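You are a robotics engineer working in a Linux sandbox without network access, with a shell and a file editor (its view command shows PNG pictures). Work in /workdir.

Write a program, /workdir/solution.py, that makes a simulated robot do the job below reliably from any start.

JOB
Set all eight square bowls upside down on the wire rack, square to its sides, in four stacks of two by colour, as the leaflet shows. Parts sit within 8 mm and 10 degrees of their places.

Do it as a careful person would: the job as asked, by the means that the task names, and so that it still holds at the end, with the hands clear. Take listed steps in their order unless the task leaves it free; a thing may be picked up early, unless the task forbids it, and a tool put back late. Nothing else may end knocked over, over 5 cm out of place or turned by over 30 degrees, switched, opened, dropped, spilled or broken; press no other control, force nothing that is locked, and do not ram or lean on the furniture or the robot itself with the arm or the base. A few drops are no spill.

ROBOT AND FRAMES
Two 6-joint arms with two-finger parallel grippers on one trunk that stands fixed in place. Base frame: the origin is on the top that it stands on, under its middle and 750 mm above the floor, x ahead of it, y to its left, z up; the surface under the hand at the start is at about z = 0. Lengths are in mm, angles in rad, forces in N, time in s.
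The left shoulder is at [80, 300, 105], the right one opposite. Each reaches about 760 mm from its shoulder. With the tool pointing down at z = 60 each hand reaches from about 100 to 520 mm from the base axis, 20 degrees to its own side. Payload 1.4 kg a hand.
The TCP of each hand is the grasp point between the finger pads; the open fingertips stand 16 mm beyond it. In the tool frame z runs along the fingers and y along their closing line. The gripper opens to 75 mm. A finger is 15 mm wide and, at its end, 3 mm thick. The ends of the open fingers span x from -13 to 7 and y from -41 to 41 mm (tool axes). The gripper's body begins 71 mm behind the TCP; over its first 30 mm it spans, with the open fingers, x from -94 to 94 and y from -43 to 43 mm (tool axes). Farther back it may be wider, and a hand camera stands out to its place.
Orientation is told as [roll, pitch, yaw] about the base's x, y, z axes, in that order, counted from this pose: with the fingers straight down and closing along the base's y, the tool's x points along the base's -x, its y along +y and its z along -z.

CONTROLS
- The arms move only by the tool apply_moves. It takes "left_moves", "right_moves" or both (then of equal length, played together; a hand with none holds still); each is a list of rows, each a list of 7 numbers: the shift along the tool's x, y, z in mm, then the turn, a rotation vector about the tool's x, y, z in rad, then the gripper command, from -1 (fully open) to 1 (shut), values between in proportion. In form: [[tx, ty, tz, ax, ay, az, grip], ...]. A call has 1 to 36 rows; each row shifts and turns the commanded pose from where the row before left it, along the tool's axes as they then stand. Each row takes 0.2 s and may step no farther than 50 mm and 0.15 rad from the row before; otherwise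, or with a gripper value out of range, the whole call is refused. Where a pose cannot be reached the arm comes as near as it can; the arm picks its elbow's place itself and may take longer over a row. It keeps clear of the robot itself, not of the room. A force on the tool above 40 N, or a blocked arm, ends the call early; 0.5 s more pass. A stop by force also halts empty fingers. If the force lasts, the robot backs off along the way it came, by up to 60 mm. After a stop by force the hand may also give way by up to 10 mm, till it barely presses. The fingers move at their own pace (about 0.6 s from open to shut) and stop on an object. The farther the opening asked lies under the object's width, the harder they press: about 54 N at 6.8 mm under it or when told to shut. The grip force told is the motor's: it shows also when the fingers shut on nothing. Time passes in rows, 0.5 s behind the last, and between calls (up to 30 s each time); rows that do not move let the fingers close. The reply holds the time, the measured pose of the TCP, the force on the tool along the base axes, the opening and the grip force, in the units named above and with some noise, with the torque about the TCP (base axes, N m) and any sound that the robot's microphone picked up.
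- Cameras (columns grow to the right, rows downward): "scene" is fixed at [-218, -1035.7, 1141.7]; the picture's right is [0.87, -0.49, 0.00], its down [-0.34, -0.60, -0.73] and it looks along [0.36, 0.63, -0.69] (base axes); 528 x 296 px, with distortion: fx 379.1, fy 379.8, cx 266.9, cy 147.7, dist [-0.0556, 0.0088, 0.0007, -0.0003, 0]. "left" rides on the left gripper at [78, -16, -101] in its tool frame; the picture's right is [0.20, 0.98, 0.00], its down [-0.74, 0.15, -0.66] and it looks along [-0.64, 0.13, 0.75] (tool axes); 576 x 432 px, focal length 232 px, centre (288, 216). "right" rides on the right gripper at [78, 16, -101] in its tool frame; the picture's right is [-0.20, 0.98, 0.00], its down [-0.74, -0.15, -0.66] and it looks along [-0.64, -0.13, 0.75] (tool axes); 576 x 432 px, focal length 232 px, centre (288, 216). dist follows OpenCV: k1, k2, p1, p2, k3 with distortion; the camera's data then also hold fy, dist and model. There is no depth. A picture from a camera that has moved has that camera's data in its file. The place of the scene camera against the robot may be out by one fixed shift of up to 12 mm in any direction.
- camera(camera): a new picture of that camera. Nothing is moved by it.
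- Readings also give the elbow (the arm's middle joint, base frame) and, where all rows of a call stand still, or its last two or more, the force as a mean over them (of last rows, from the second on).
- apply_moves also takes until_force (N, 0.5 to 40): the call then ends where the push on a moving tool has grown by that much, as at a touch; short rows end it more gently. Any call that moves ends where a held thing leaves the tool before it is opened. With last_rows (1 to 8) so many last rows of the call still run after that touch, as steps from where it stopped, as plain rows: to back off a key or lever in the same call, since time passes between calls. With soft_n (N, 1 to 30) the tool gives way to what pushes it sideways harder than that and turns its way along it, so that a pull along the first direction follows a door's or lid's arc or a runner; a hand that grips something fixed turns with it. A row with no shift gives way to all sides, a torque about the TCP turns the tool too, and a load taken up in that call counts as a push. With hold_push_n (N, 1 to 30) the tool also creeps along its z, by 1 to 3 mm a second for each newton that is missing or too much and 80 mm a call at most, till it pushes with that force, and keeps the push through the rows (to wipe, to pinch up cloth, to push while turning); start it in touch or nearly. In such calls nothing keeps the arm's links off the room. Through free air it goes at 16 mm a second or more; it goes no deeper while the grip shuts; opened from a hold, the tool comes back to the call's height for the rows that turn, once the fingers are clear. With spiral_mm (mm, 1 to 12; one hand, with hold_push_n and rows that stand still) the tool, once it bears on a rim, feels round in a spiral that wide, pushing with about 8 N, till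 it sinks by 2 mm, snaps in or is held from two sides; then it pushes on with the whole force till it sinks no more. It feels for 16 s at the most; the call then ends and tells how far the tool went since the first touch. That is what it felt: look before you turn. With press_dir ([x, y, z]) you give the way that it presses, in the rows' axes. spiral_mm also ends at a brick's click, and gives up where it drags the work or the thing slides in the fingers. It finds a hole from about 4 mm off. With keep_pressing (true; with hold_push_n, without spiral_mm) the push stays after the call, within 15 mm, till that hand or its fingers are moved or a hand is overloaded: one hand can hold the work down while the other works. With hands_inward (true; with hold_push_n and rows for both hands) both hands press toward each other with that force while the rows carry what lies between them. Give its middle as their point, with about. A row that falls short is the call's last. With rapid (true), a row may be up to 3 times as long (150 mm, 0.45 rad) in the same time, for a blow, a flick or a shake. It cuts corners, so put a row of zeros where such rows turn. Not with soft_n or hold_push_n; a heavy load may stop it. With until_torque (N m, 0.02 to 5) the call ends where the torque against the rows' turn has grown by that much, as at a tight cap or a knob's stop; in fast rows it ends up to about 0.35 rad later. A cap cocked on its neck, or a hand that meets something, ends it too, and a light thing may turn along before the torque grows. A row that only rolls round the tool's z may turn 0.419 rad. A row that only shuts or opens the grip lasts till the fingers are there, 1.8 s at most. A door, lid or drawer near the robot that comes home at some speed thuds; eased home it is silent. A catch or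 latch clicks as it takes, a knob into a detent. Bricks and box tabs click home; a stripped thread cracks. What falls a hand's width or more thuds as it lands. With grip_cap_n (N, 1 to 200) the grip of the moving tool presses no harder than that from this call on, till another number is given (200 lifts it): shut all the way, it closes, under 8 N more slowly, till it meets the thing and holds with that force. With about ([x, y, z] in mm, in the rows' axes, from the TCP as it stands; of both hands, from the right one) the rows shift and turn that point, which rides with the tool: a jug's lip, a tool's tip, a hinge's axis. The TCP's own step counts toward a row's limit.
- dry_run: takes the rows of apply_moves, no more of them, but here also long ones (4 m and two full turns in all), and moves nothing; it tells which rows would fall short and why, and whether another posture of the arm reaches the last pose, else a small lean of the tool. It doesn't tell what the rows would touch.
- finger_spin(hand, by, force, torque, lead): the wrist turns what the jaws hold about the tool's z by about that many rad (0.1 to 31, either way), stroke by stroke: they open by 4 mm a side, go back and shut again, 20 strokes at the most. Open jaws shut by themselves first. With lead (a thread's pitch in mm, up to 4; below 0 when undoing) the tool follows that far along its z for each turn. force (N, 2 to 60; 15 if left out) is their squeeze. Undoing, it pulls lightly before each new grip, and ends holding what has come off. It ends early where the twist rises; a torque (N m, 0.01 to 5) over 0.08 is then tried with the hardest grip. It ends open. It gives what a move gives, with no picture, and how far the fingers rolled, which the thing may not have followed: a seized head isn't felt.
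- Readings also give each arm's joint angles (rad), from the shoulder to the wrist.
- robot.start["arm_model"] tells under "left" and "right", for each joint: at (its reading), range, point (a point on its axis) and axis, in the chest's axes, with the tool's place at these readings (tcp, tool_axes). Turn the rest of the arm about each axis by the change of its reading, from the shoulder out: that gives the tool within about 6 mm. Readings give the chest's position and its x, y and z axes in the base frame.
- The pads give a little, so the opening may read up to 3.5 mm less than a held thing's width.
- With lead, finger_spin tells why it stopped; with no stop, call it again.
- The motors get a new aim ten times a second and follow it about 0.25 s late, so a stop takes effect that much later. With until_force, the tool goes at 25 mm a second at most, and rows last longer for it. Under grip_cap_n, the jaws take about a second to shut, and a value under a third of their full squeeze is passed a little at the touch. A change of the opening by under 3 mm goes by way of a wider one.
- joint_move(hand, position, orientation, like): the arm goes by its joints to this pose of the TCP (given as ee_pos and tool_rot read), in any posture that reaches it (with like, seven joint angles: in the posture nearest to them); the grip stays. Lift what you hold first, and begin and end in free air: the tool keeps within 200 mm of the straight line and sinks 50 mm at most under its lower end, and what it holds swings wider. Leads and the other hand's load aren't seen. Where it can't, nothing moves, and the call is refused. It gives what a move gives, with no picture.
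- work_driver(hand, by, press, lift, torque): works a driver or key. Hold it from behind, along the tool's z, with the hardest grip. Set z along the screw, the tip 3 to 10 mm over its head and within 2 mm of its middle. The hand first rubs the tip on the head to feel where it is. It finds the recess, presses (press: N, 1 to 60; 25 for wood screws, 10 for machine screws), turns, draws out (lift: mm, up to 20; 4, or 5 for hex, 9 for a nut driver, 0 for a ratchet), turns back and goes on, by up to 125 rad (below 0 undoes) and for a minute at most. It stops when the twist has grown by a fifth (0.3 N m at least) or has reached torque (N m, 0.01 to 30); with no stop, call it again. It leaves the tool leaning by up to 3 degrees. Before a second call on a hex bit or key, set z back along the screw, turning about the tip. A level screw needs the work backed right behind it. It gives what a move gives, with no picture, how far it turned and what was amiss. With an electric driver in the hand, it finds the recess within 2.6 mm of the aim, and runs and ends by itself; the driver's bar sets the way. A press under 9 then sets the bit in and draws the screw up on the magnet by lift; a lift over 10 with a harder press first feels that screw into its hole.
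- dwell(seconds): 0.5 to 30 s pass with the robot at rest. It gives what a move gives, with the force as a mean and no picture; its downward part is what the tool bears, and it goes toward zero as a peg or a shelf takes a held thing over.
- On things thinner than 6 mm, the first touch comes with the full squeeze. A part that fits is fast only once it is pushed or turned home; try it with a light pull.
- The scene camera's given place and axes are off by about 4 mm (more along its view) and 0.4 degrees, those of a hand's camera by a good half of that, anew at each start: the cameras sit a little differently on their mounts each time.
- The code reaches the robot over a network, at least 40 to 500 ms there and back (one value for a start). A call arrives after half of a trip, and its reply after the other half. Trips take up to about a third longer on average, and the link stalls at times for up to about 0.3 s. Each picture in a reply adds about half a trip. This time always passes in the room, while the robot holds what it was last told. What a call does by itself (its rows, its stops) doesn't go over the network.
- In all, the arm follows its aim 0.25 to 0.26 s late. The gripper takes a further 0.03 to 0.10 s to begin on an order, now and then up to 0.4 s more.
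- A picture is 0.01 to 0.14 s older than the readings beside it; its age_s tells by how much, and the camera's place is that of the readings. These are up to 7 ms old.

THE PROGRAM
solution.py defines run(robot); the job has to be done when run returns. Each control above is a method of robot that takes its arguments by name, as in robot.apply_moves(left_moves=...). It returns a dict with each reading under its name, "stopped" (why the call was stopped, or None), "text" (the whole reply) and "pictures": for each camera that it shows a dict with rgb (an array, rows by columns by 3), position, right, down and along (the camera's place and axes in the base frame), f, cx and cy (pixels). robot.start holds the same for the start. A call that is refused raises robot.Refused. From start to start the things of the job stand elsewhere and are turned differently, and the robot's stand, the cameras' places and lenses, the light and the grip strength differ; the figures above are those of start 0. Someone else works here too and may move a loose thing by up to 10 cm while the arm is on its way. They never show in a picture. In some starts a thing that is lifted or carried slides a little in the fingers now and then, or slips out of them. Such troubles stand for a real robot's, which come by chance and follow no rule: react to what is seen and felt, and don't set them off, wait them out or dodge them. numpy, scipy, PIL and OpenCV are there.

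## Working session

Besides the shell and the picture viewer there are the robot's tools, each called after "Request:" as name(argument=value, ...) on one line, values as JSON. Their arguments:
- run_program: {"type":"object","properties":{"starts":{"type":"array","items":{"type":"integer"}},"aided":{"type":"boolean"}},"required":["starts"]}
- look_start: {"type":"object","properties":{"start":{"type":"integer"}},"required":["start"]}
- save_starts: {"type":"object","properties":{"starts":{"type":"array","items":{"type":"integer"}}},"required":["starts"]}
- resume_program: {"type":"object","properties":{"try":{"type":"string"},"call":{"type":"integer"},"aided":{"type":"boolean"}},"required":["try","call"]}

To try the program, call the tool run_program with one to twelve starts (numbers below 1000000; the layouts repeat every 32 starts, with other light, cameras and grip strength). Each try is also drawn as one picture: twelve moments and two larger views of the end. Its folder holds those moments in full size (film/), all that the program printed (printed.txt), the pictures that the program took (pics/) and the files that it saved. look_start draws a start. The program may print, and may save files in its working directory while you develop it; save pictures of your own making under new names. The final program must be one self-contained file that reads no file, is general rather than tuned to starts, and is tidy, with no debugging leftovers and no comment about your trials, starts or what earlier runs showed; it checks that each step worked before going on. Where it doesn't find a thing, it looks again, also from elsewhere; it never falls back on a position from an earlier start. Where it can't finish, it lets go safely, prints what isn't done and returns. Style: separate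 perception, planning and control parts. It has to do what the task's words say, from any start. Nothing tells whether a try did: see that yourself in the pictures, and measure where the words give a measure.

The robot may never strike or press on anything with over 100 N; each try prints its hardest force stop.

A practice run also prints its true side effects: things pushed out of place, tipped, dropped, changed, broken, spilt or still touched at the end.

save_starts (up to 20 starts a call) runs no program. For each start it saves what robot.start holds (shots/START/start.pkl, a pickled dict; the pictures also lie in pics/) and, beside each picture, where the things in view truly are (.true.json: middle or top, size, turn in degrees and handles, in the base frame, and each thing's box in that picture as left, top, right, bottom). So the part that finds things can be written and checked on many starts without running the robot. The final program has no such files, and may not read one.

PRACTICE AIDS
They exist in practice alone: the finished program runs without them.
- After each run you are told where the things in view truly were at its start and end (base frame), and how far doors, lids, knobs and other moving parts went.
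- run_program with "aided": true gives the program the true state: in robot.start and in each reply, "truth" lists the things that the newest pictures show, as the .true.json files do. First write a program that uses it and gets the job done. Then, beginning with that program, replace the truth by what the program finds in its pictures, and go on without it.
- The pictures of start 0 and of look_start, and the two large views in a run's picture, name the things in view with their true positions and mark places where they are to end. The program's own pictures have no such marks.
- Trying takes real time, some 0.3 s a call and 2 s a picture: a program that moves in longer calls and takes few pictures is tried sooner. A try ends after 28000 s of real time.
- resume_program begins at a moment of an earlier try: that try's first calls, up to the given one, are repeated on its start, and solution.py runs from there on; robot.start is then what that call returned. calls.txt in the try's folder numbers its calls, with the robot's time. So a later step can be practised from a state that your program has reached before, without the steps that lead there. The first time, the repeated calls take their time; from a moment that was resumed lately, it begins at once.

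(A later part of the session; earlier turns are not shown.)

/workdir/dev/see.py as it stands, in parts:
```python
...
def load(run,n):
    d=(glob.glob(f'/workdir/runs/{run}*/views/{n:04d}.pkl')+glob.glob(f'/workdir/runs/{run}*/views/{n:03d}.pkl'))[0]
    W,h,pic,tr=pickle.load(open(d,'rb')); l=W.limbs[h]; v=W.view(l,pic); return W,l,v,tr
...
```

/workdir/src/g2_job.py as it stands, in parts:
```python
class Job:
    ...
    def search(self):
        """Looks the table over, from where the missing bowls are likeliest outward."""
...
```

View /tmp/a.png

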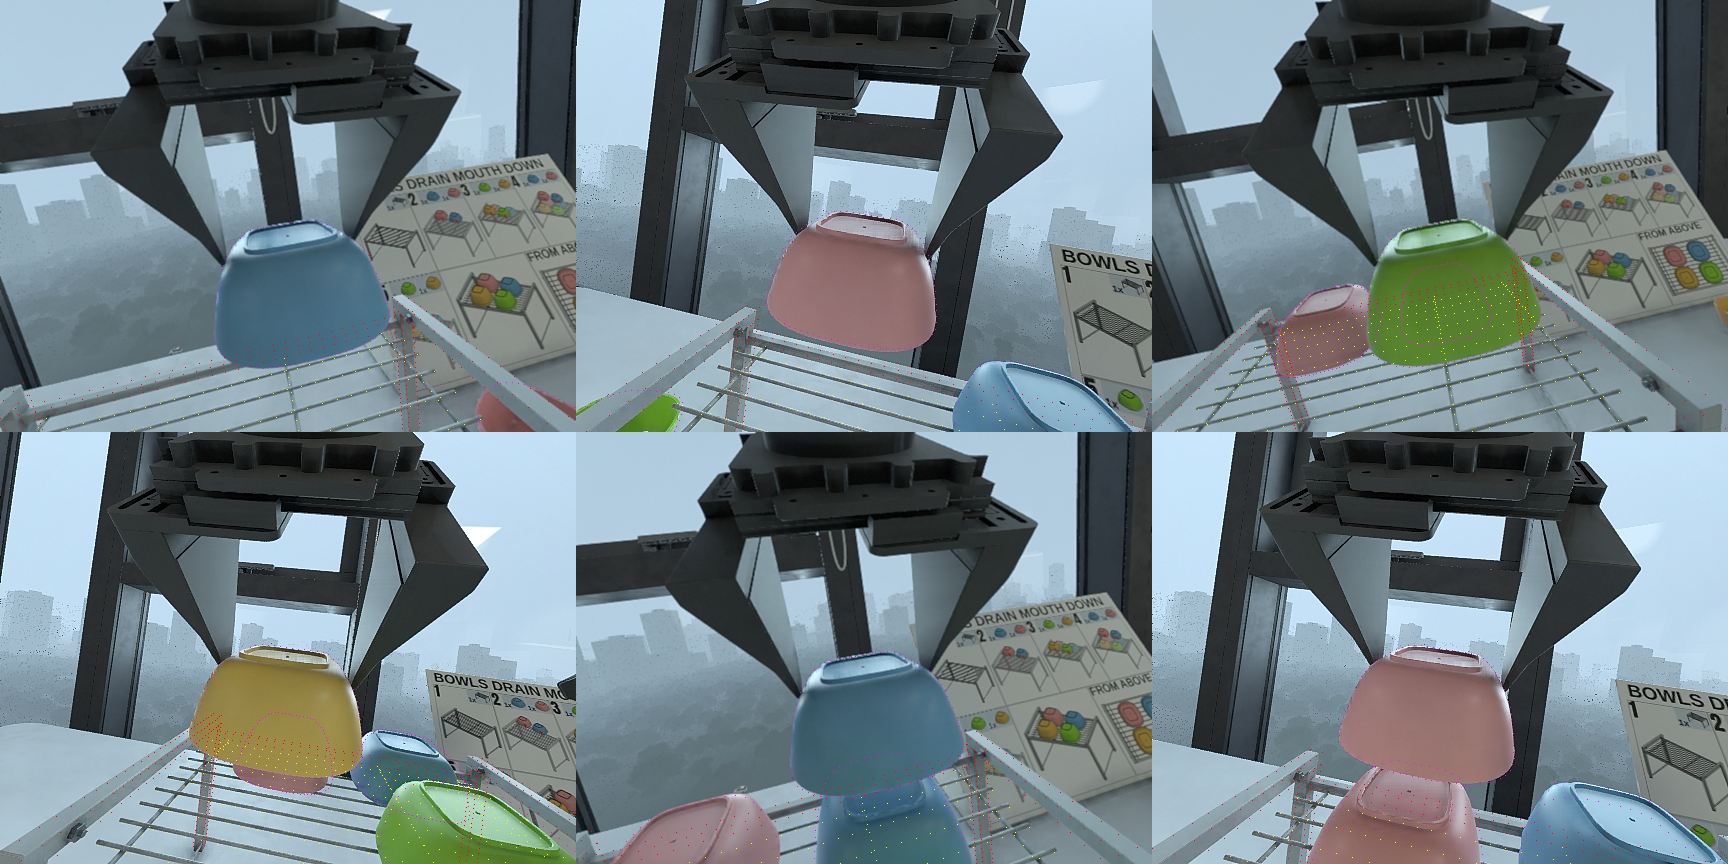

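```bash
cd /workdir/dev
awk '$3=="=="{m=$4} $3=="settle"{print m, $4, $5, $6,$7,$8,$9,$10,$11}' ../runs/016_start2/trace.txt | sort -s -k1,1 | grep -v '^take' | head -60; grep -h "out of reach" ../runs/016*/trace.txt | cut -c1-420 | head -8
```

```text
hand_over right 2 [2.4 0.5] [0.9 0.2]  
hand_over left 0 [1.4 0.6] [1.4 0.6]  
hand_over right 1 [2.9 0.7] [1. 0.2]  
hand_over right 1 [2.1 0.4] [1.2 0.3]  
hand_over left 4 [8.6 2. ] [7.5 1.3] 
hand_over right 1 [2.1 0.1] [1. 0.2]  
hand_over left 4 [3.9 1.6] [2. 0.4]  
hand_over right 1 [3.3 0.6] [1.4 0.2]  
hand_over left 4 [4. 1.8] [2.2 0.8]  
set_down right 4 [3.2 0.2] [3. 0.6]  
set_down left 4 [5.2 1.5] [4.1 0.8]  
set_down right 4 [5.6 0.8] [5.4 0.7]  
stack right 4 [5.3 1.4] [2.8 0.3]  
stack right 4 [3. 0.7] [1.7 0.3]  
stack left 4 [4.1 0.3] [2.3 0.2]  
stack left 4 [2.4 0.6] [0.4 0.1]  
stack right 1 [3.4 1. ] [1.4 0.5] 
stack right 0 [0.9 0.6] [0.9 0.6]  
stack left 4 [3.1 2.1] [4.3 0.6]  
stack left 4 [2.3 1.9] [3. 0.8]  
stack right 4 [7.6 1.2] [3.2 0.4]  
stack right 3 [1.5 0.9] [0.9 0.3]  
stack left 2 [2.9 1.8] [0.9 0.9]  
stack left 4 [7.4 1.9] [1.3 0.5]  
stack right 0 [0.6 0.5] [0.6 0.5]  
stack right 3 [3.2 0.6] [0.5 0.4]  
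stack left 4 [2.9 1.9] [1.5 0.9]  
stack left 4 [2.9 1.6] [1.2 1. ] 
310  694.5 !! apply_moves None ["left hand out of reach, approached as far as the arm can: row 1 (row 1: the arm can't take that pose from this posture; short by 0.0 mm and 0.052 rad)"]
310  694.5 PRINT the left arm stopped short: out of reach
528 1200.1 !! apply_moves None ["left hand out of reach, approached as far as the arm can: row 1 (row 1: the arm can't take that pose from this posture; short by 0.0 mm and 0.087 rad)"]
528 1200.1 PRINT the left arm stopped short: out of reach
575 1319.6 !! apply_moves None ["right hand out of reach, approached as far as the arm can: row 17 (row 17: the arm would meet the robot's body; short by 7.0 mm and 0.105 rad)"]
575 1319.6 PRINT the right arm stopped short: out of reach
328  659.6 !! apply_moves None ["right hand out of reach, approached as far as the arm can: row 1 (row 1: the arm can't take that pose from this posture; short by 0.0 mm and 0.052 rad)"]
328  659.6 PRINT the right arm stopped short: out of reach
```

```bash
cd /workdir/dev; sed -n '/^ 4[0-9] .*== hand_over/,/^ 8[0-9] .*== take/p' ../runs/016_start2/trace.txt | cut -c1-190 | head -70; sed -n 40,80p ../runs/016_start2/calls.txt | cut -c1-120
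```

```text
 49  123.1 == hand_over left blue  
 52  133.8   trk left blue True m 1.00 s 0.84 est [-239.2  116.1  181.2] tilt 103 err [-2.2 -1.9  3.2] ttilt 104 ('inhand', [-1.4, -0.5, 1.2, 2.4, 0.7, 2.3], 'w', 2.2)
 52  133.8   grip right 75.0 75.1 0.0 [2.9, -0.1, 2.1]
 54  142.1   trk right blue True m 0.97 s 0.58 est [-242.7  115.4  181. ] tilt 103 err [-5.7 -2.6  4. ] ttilt 104 ('inhand', [0.8, -2.4, 0.9, 1.6, -0.2, 2.4], 'w', 2.2)
 54  142.1   trk right yellow True m 1.00 s 0.82 est [-111.7  234.3   22.3] tilt 0 err [-6.7  1.3  0.3] ttilt 0 0.0
 54  142.1   trk right pink True m 0.99 s 1.00 est [-159.9  428.8   24.4] tilt 1 err [-9.9  0.8  2.4] ttilt 0 0.0
 57  145.8   settle right 2 [2.4 0.5] [0.9 0.2]
 58  145.8   trk right blue True m 1.00 s 0.85 est [-239.8  115.4  180.1] tilt 102 err [-2.8 -2.6  3.1] ttilt 103 ('inhand', [-1.0, -1.0, -0.8, 0.8, 0.3, 0.9], 'w', 2.2)
 58  145.8   trk right yellow True m 1.00 s 0.57 est [-108.   233.4   24.3] tilt 0 err [-3.   0.4  2.3] ttilt 0 0.0
 58  145.8   trk right pink True m 0.99 s 1.00 est [-155.4  427.3   27.3] tilt 1 err [-5.4 -0.7  5.3] ttilt 0 0.0
 60  148.7   grip right 63.0 73.1 52.8 [4.2, 0.6, 1.6]
 61  150.1   grip left 36.0 35.9 0.1 [-0.4, -1.0, 1.2]
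 63  152.1   trk right blue True m 1.00 s 0.92 est [-242.4  116.6  178.6] tilt 103 err [-4.4 -2.4  2.6] ttilt 103 ('inhand', [-2.1, -0.2, 0.9, -0.1, -0.2, 0.3], 'w', 73.1)
 63  152.1   trk right pink True m 0.99 s 1.00 est [-159.2  428.1   27.2] tilt 1 err [-9.2  0.1  5.2] ttilt 0 0.0
 63  152.1 == stack right blue  
 68  178.9   rack left True 0.167 seen 0.74 [0.7 0.2 0.3 0.1 0.  0. ] [385.64 -42.44  -0.03]
 68  178.9   trk left green True m 1.00 s 1.00 est [ 82.6 263.   21.6] tilt 0 err [-1.4 -0.  -0.4] ttilt 0 0.0
 69  178.9   trk right blue True m 0.92 s 0.91 est [ 46.7 -56.7 242.8] tilt 180 err [-0.3 -1.7 -0.2] ttilt 180 ('inhand', [-2.4, -0.4, 1.3, -0.5, 0.0, -0.1], 'w', 73.0)
 74  184.8   settle right 4 [5.3 1.4] [2.8 0.3]
 75  184.8   rack left True 0.171 seen 0.62 [ 0.4  0.8  0.5  0.2  0.  -0. ] [385.59 -42.43  -0.03]
 75  184.8   trk left green True m 1.00 s 0.97 est [ 82.4 263.   21.3] tilt 0 err [-1.6 -0.  -0.7] ttilt 0 0.0
 76  184.8   trk right blue True m 0.88 s 0.92 est [ 48.7 -55.4 193.1] tilt 179 err [-0.3 -2.4 -0.9] ttilt 179 ('inhand', [-2.5, 0.6, 0.4, 2.4, -0.5, 1.4], 'w', 72.8)
 81  190.4   settle right 4 [3.  0.7] [1.7 0.3]
 82  191.4   grip right 75.0 75.2 0.0 [-4.5, -2.9, -3.6]
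 84  193.8   rack left True 0.157 seen 0.64 [ 0.7  1.5  0.8  0.3 -0.1 -0.1] [385.53 -42.48  -0.03]
 84  193.8   trk left blue True m 0.98 s 1.00 est [ 48.  -52.6 172.2] tilt 179 err [-1.   0.4  1.2] ttilt 180 None
 84  193.8   trk left green True m 1.00 s 0.99 est [ 82.7 262.6  21.1] tilt 0 err [-1.3 -0.4 -0.9] ttilt 0 0.0
 86  197.2   rack right True 0.157 seen 0.78 [ 0.3  1.3 -0.1  0.2 -0.1  0. ] [385.53 -42.34  -0.03]
 86  197.2   trk right blue True m 0.96 s 1.00 est [ 48.2 -55.3 172. ] tilt 179 err [-0.8 -2.3  1. ] ttilt 180 None
 86  197.2   trk right green True m 1.00 s 0.80 est [-138.6 -286.6   20.9] tilt 0 err [ 0.4 -3.6 -1.1] ttilt 0 0.0
 86  197.2   trk right blue True m 1.00 s 0.54 est [-135.  -445.2   20.7] tilt 0 err [ 2.  -3.2 -1.3] ttilt 0 0.0
 86  197.2 == take pink
40 114.5 s apply_moves
41 115.5 s apply_moves
42 116.3 s apply_moves
43 117.0 s apply_moves
44 117.1 s camera
45 118.8 s apply_moves
46 119.6 s apply_moves
47 120.7 s apply_moves
48 123.1 s apply_moves
49 123.2 s camera
50 129.1 s apply_moves
51 133.8 s apply_moves
52 133.9 s camera
53 142.1 s apply_moves
54 142.1 s camera
55 144.2 s apply_moves
56 145.0 s apply_moves
57 145.8 s apply_moves
58 145.9 s camera
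59 147.6 s apply_moves
60 148.7 s apply_moves
61 150.1 s apply_moves
62 152.1 s apply_moves
63 152.2 s camera
64 159.8 s apply_moves
65 166.7 s apply_moves
66 173.1 s apply_moves
67 178.9 s apply_moves
68 179.0 s camera
69 179.5 s camera
70 181.6 s apply_moves
71 182.4 s apply_moves
72 183.2 s apply_moves
73 184.1 s apply_moves
74 184.8 s apply_moves
75 184.9 s camera
76 185.4 s camera
77 187.1 s apply_moves
78 187.8 s apply_moves
79 188.8 s apply_moves
80 189.6 s apply_moves
```

View /workdir/start0/pics/000_scene.png

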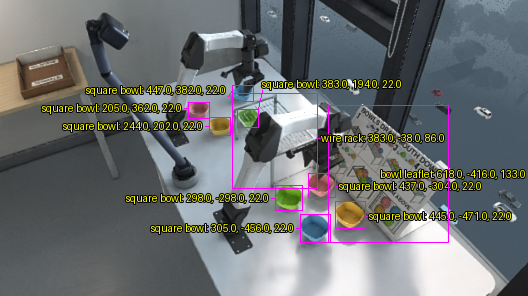

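View /workdir/runs/016_start2/film.png

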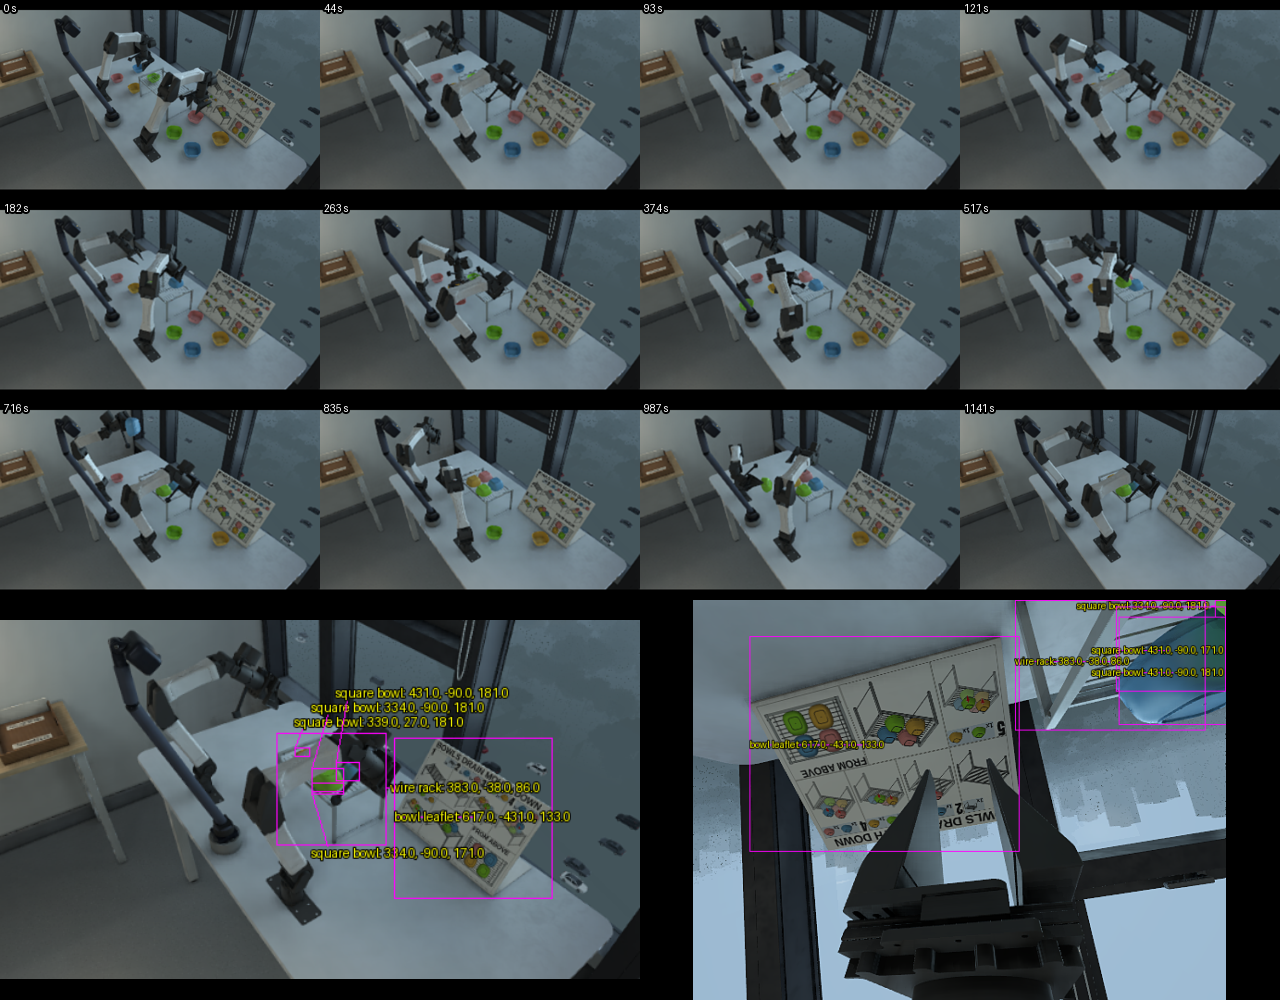

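```bash
cd /workdir; python - <<'X'
import json
d=json.load(open('shots/0/pics/000_scene.true.json')); print({k:v for k,v in d.items() if k!='things'}); 
for t in d['things'][-3:]: print(t)
X
ls dev; cat runs/016_start2/printed.txt | tail
```

```text
{'time_s': 0.0}
{'name': 'square bowl', 'centre': [305.0, -456.0, 22.0], 'size': [94.0, 94.0, 44.0], 'yaw': -166.0, 'tilt': 0, 'foot_top_z': [0.0, 44.0], 'box': [300, 214, 330, 242]}
{'name': 'bowl leaflet', 'centre': [618.0, -416.0, 133.0], 'size': [420.0, 193.0, 265.0], 'yaw': -90.0, 'tilt': 0, 'foot_top_z': [0.0, 265.0], 'box': [328, 105, 448, 242]}
{'name': 'wire rack', 'centre': [383.0, -38.0, 86.0], 'size': [330.0, 211.0, 171.0], 'yaw': -90.0, 'tilt': 0, 'foot_top_z': [0.0, 171.0], 'box': [232, 93, 317, 188]}
__pycache__
data.py
drive.py
evalfit.py
exp_hold.py
exp_off.py
fake.py
fit_finger.py
holds.py
jumps.py
kin.py
last.sh
lib.py
mock.py
mont.py
rack_ba.py
rackfit.py
rec.py
search_ho.py
see.py
shape_ba.py
simple.py
snap.sh
169 the right arm stopped short: stopped in row 14 (right hand): the held thing left the tool; the commanded pose is now the measured one
169 the green bowl has left the fingers
328 the right arm stopped short: out of reach
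328 the blue bowl has left the fingers
596 all eight bowls are in their places
```

```bash
cd /workdir/dev; grep -E "==|grip|settle|inhand|PRINT" ../runs/017_start6/trace.txt | cut -c1-200 | sed -n 8,50p; python - <<'X'
import re,glob,numpy as np
rows={}
for f in glob.glob('/workdir/runs/016*/trace.txt'):
    rk=None
    for l in open(f):
        w=l.split()
        if len(w)>4 and w[2]=='rack' and w[4]=='True': rk=w[0]
        if len(w)>4 and w[2]=='trk' and w[5]=='True' and w[0]==rk and 'inhand' not in l:
            m=re.search(r'est \[(.*?)\] tilt \d+ err \[(.*?)\]',l)
            if not m: continue
            e,r=[np.array(x.split(),float) for x in m.groups()]
            if e[2]>160 and np.abs(r).max()<8: rows.setdefault((f[-11],w[3],e[2]>177),[]).append(r)
for k in sorted(rows): print(k,len(rows[k]),np.mean(rows[k],0).round(1),np.std(rows[k],0).round(1))
X
```

```text
 59  139.6 == hand_over left blue  
 62  152.2   trk left blue True m 1.00 s 0.87 est [-171.3  141.8  237. ] tilt 99 err [-2.3 -4.2  5. ] ttilt 99 ('inhand', [0.5, -0.3, 0.7, 2.2, 0.7, 1.7], 'w', 2.4)
 62  152.2   grip right 75.0 75.1 0.0 [1.9, 0.7, 2.1]
 64  156.5   trk right blue True m 0.94 s 0.56 est [-173.3  143.8  238.7] tilt 100 err [-3.3 -2.2  6.7] ttilt 99 ('inhand', [1.0, -2.5, 1.9, 1.2, -2.0, 2.4], 'w', 2.4)
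 67  160.1   settle right 2 [3.7 0.5] [1.3 0.4]
 68  160.1   trk right blue True m 1.00 s 0.84 est [-173.   144.1  236.3] tilt 98 err [-3.  -1.9  4.3] ttilt 99 ('inhand', [1.6, -0.6, 1.3, 0.5, 0.9, 0.9], 'w', 2.4)
 70  163.1   grip right 63.0 72.3 44.3 [4.3, 1.3, 0.7]
 71  164.3   grip left 36.0 36.4 0.1 [-0.8, -1.0, 1.6]
 73  166.5   trk right blue True m 1.00 s 0.91 est [-173.6  144.6  235.3] tilt 98 err [-3.6 -2.4  4.3] ttilt 99 ('inhand', [-3.1, -0.1, 1.2, -1.2, -0.5, -0.7], 'w', 72.3)
 73  166.5 == set_down right blue
('1', 'left', np.False_) 46 [-0.9 -0.8  1.9] [0.9 1.1 0.9]
('1', 'left', np.True_) 24 [-0.4  0.   0.3] [1.8 2.6 1.1]
('1', 'right', np.False_) 39 [-0.6 -3.1  1. ] [0.7 0.8 0.9]
('1', 'right', np.True_) 20 [ 0.5 -2.5  0.1] [1.8 1.4 0.8]
('2', 'left', np.False_) 37 [-0.8 -0.6  1.1] [0.8 0.8 0.9]
('2', 'left', np.True_) 14 [-0.9 -1.   0.8] [1.6 1.  1.1]
('2', 'right', np.False_) 32 [-0.  -2.6  0.8] [0.6 0.4 0.7]
('2', 'right', np.True_) 13 [ 0.2 -1.9  0.7] [0.7 0.7 0.6]
('3', 'left', np.False_) 73 [-0.7 -0.3  1. ] [0.6 0.9 1. ]
('3', 'left', np.True_) 13 [-0.3 -0.   0.2] [0.9 0.6 0.9]
('3', 'right', np.False_) 77 [-0.2 -2.1  0.3] [0.7 0.7 1. ]
('3', 'right', np.True_) 9 [ 0.8 -1.2 -0.6] [1.9 0.6 1.3]
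```

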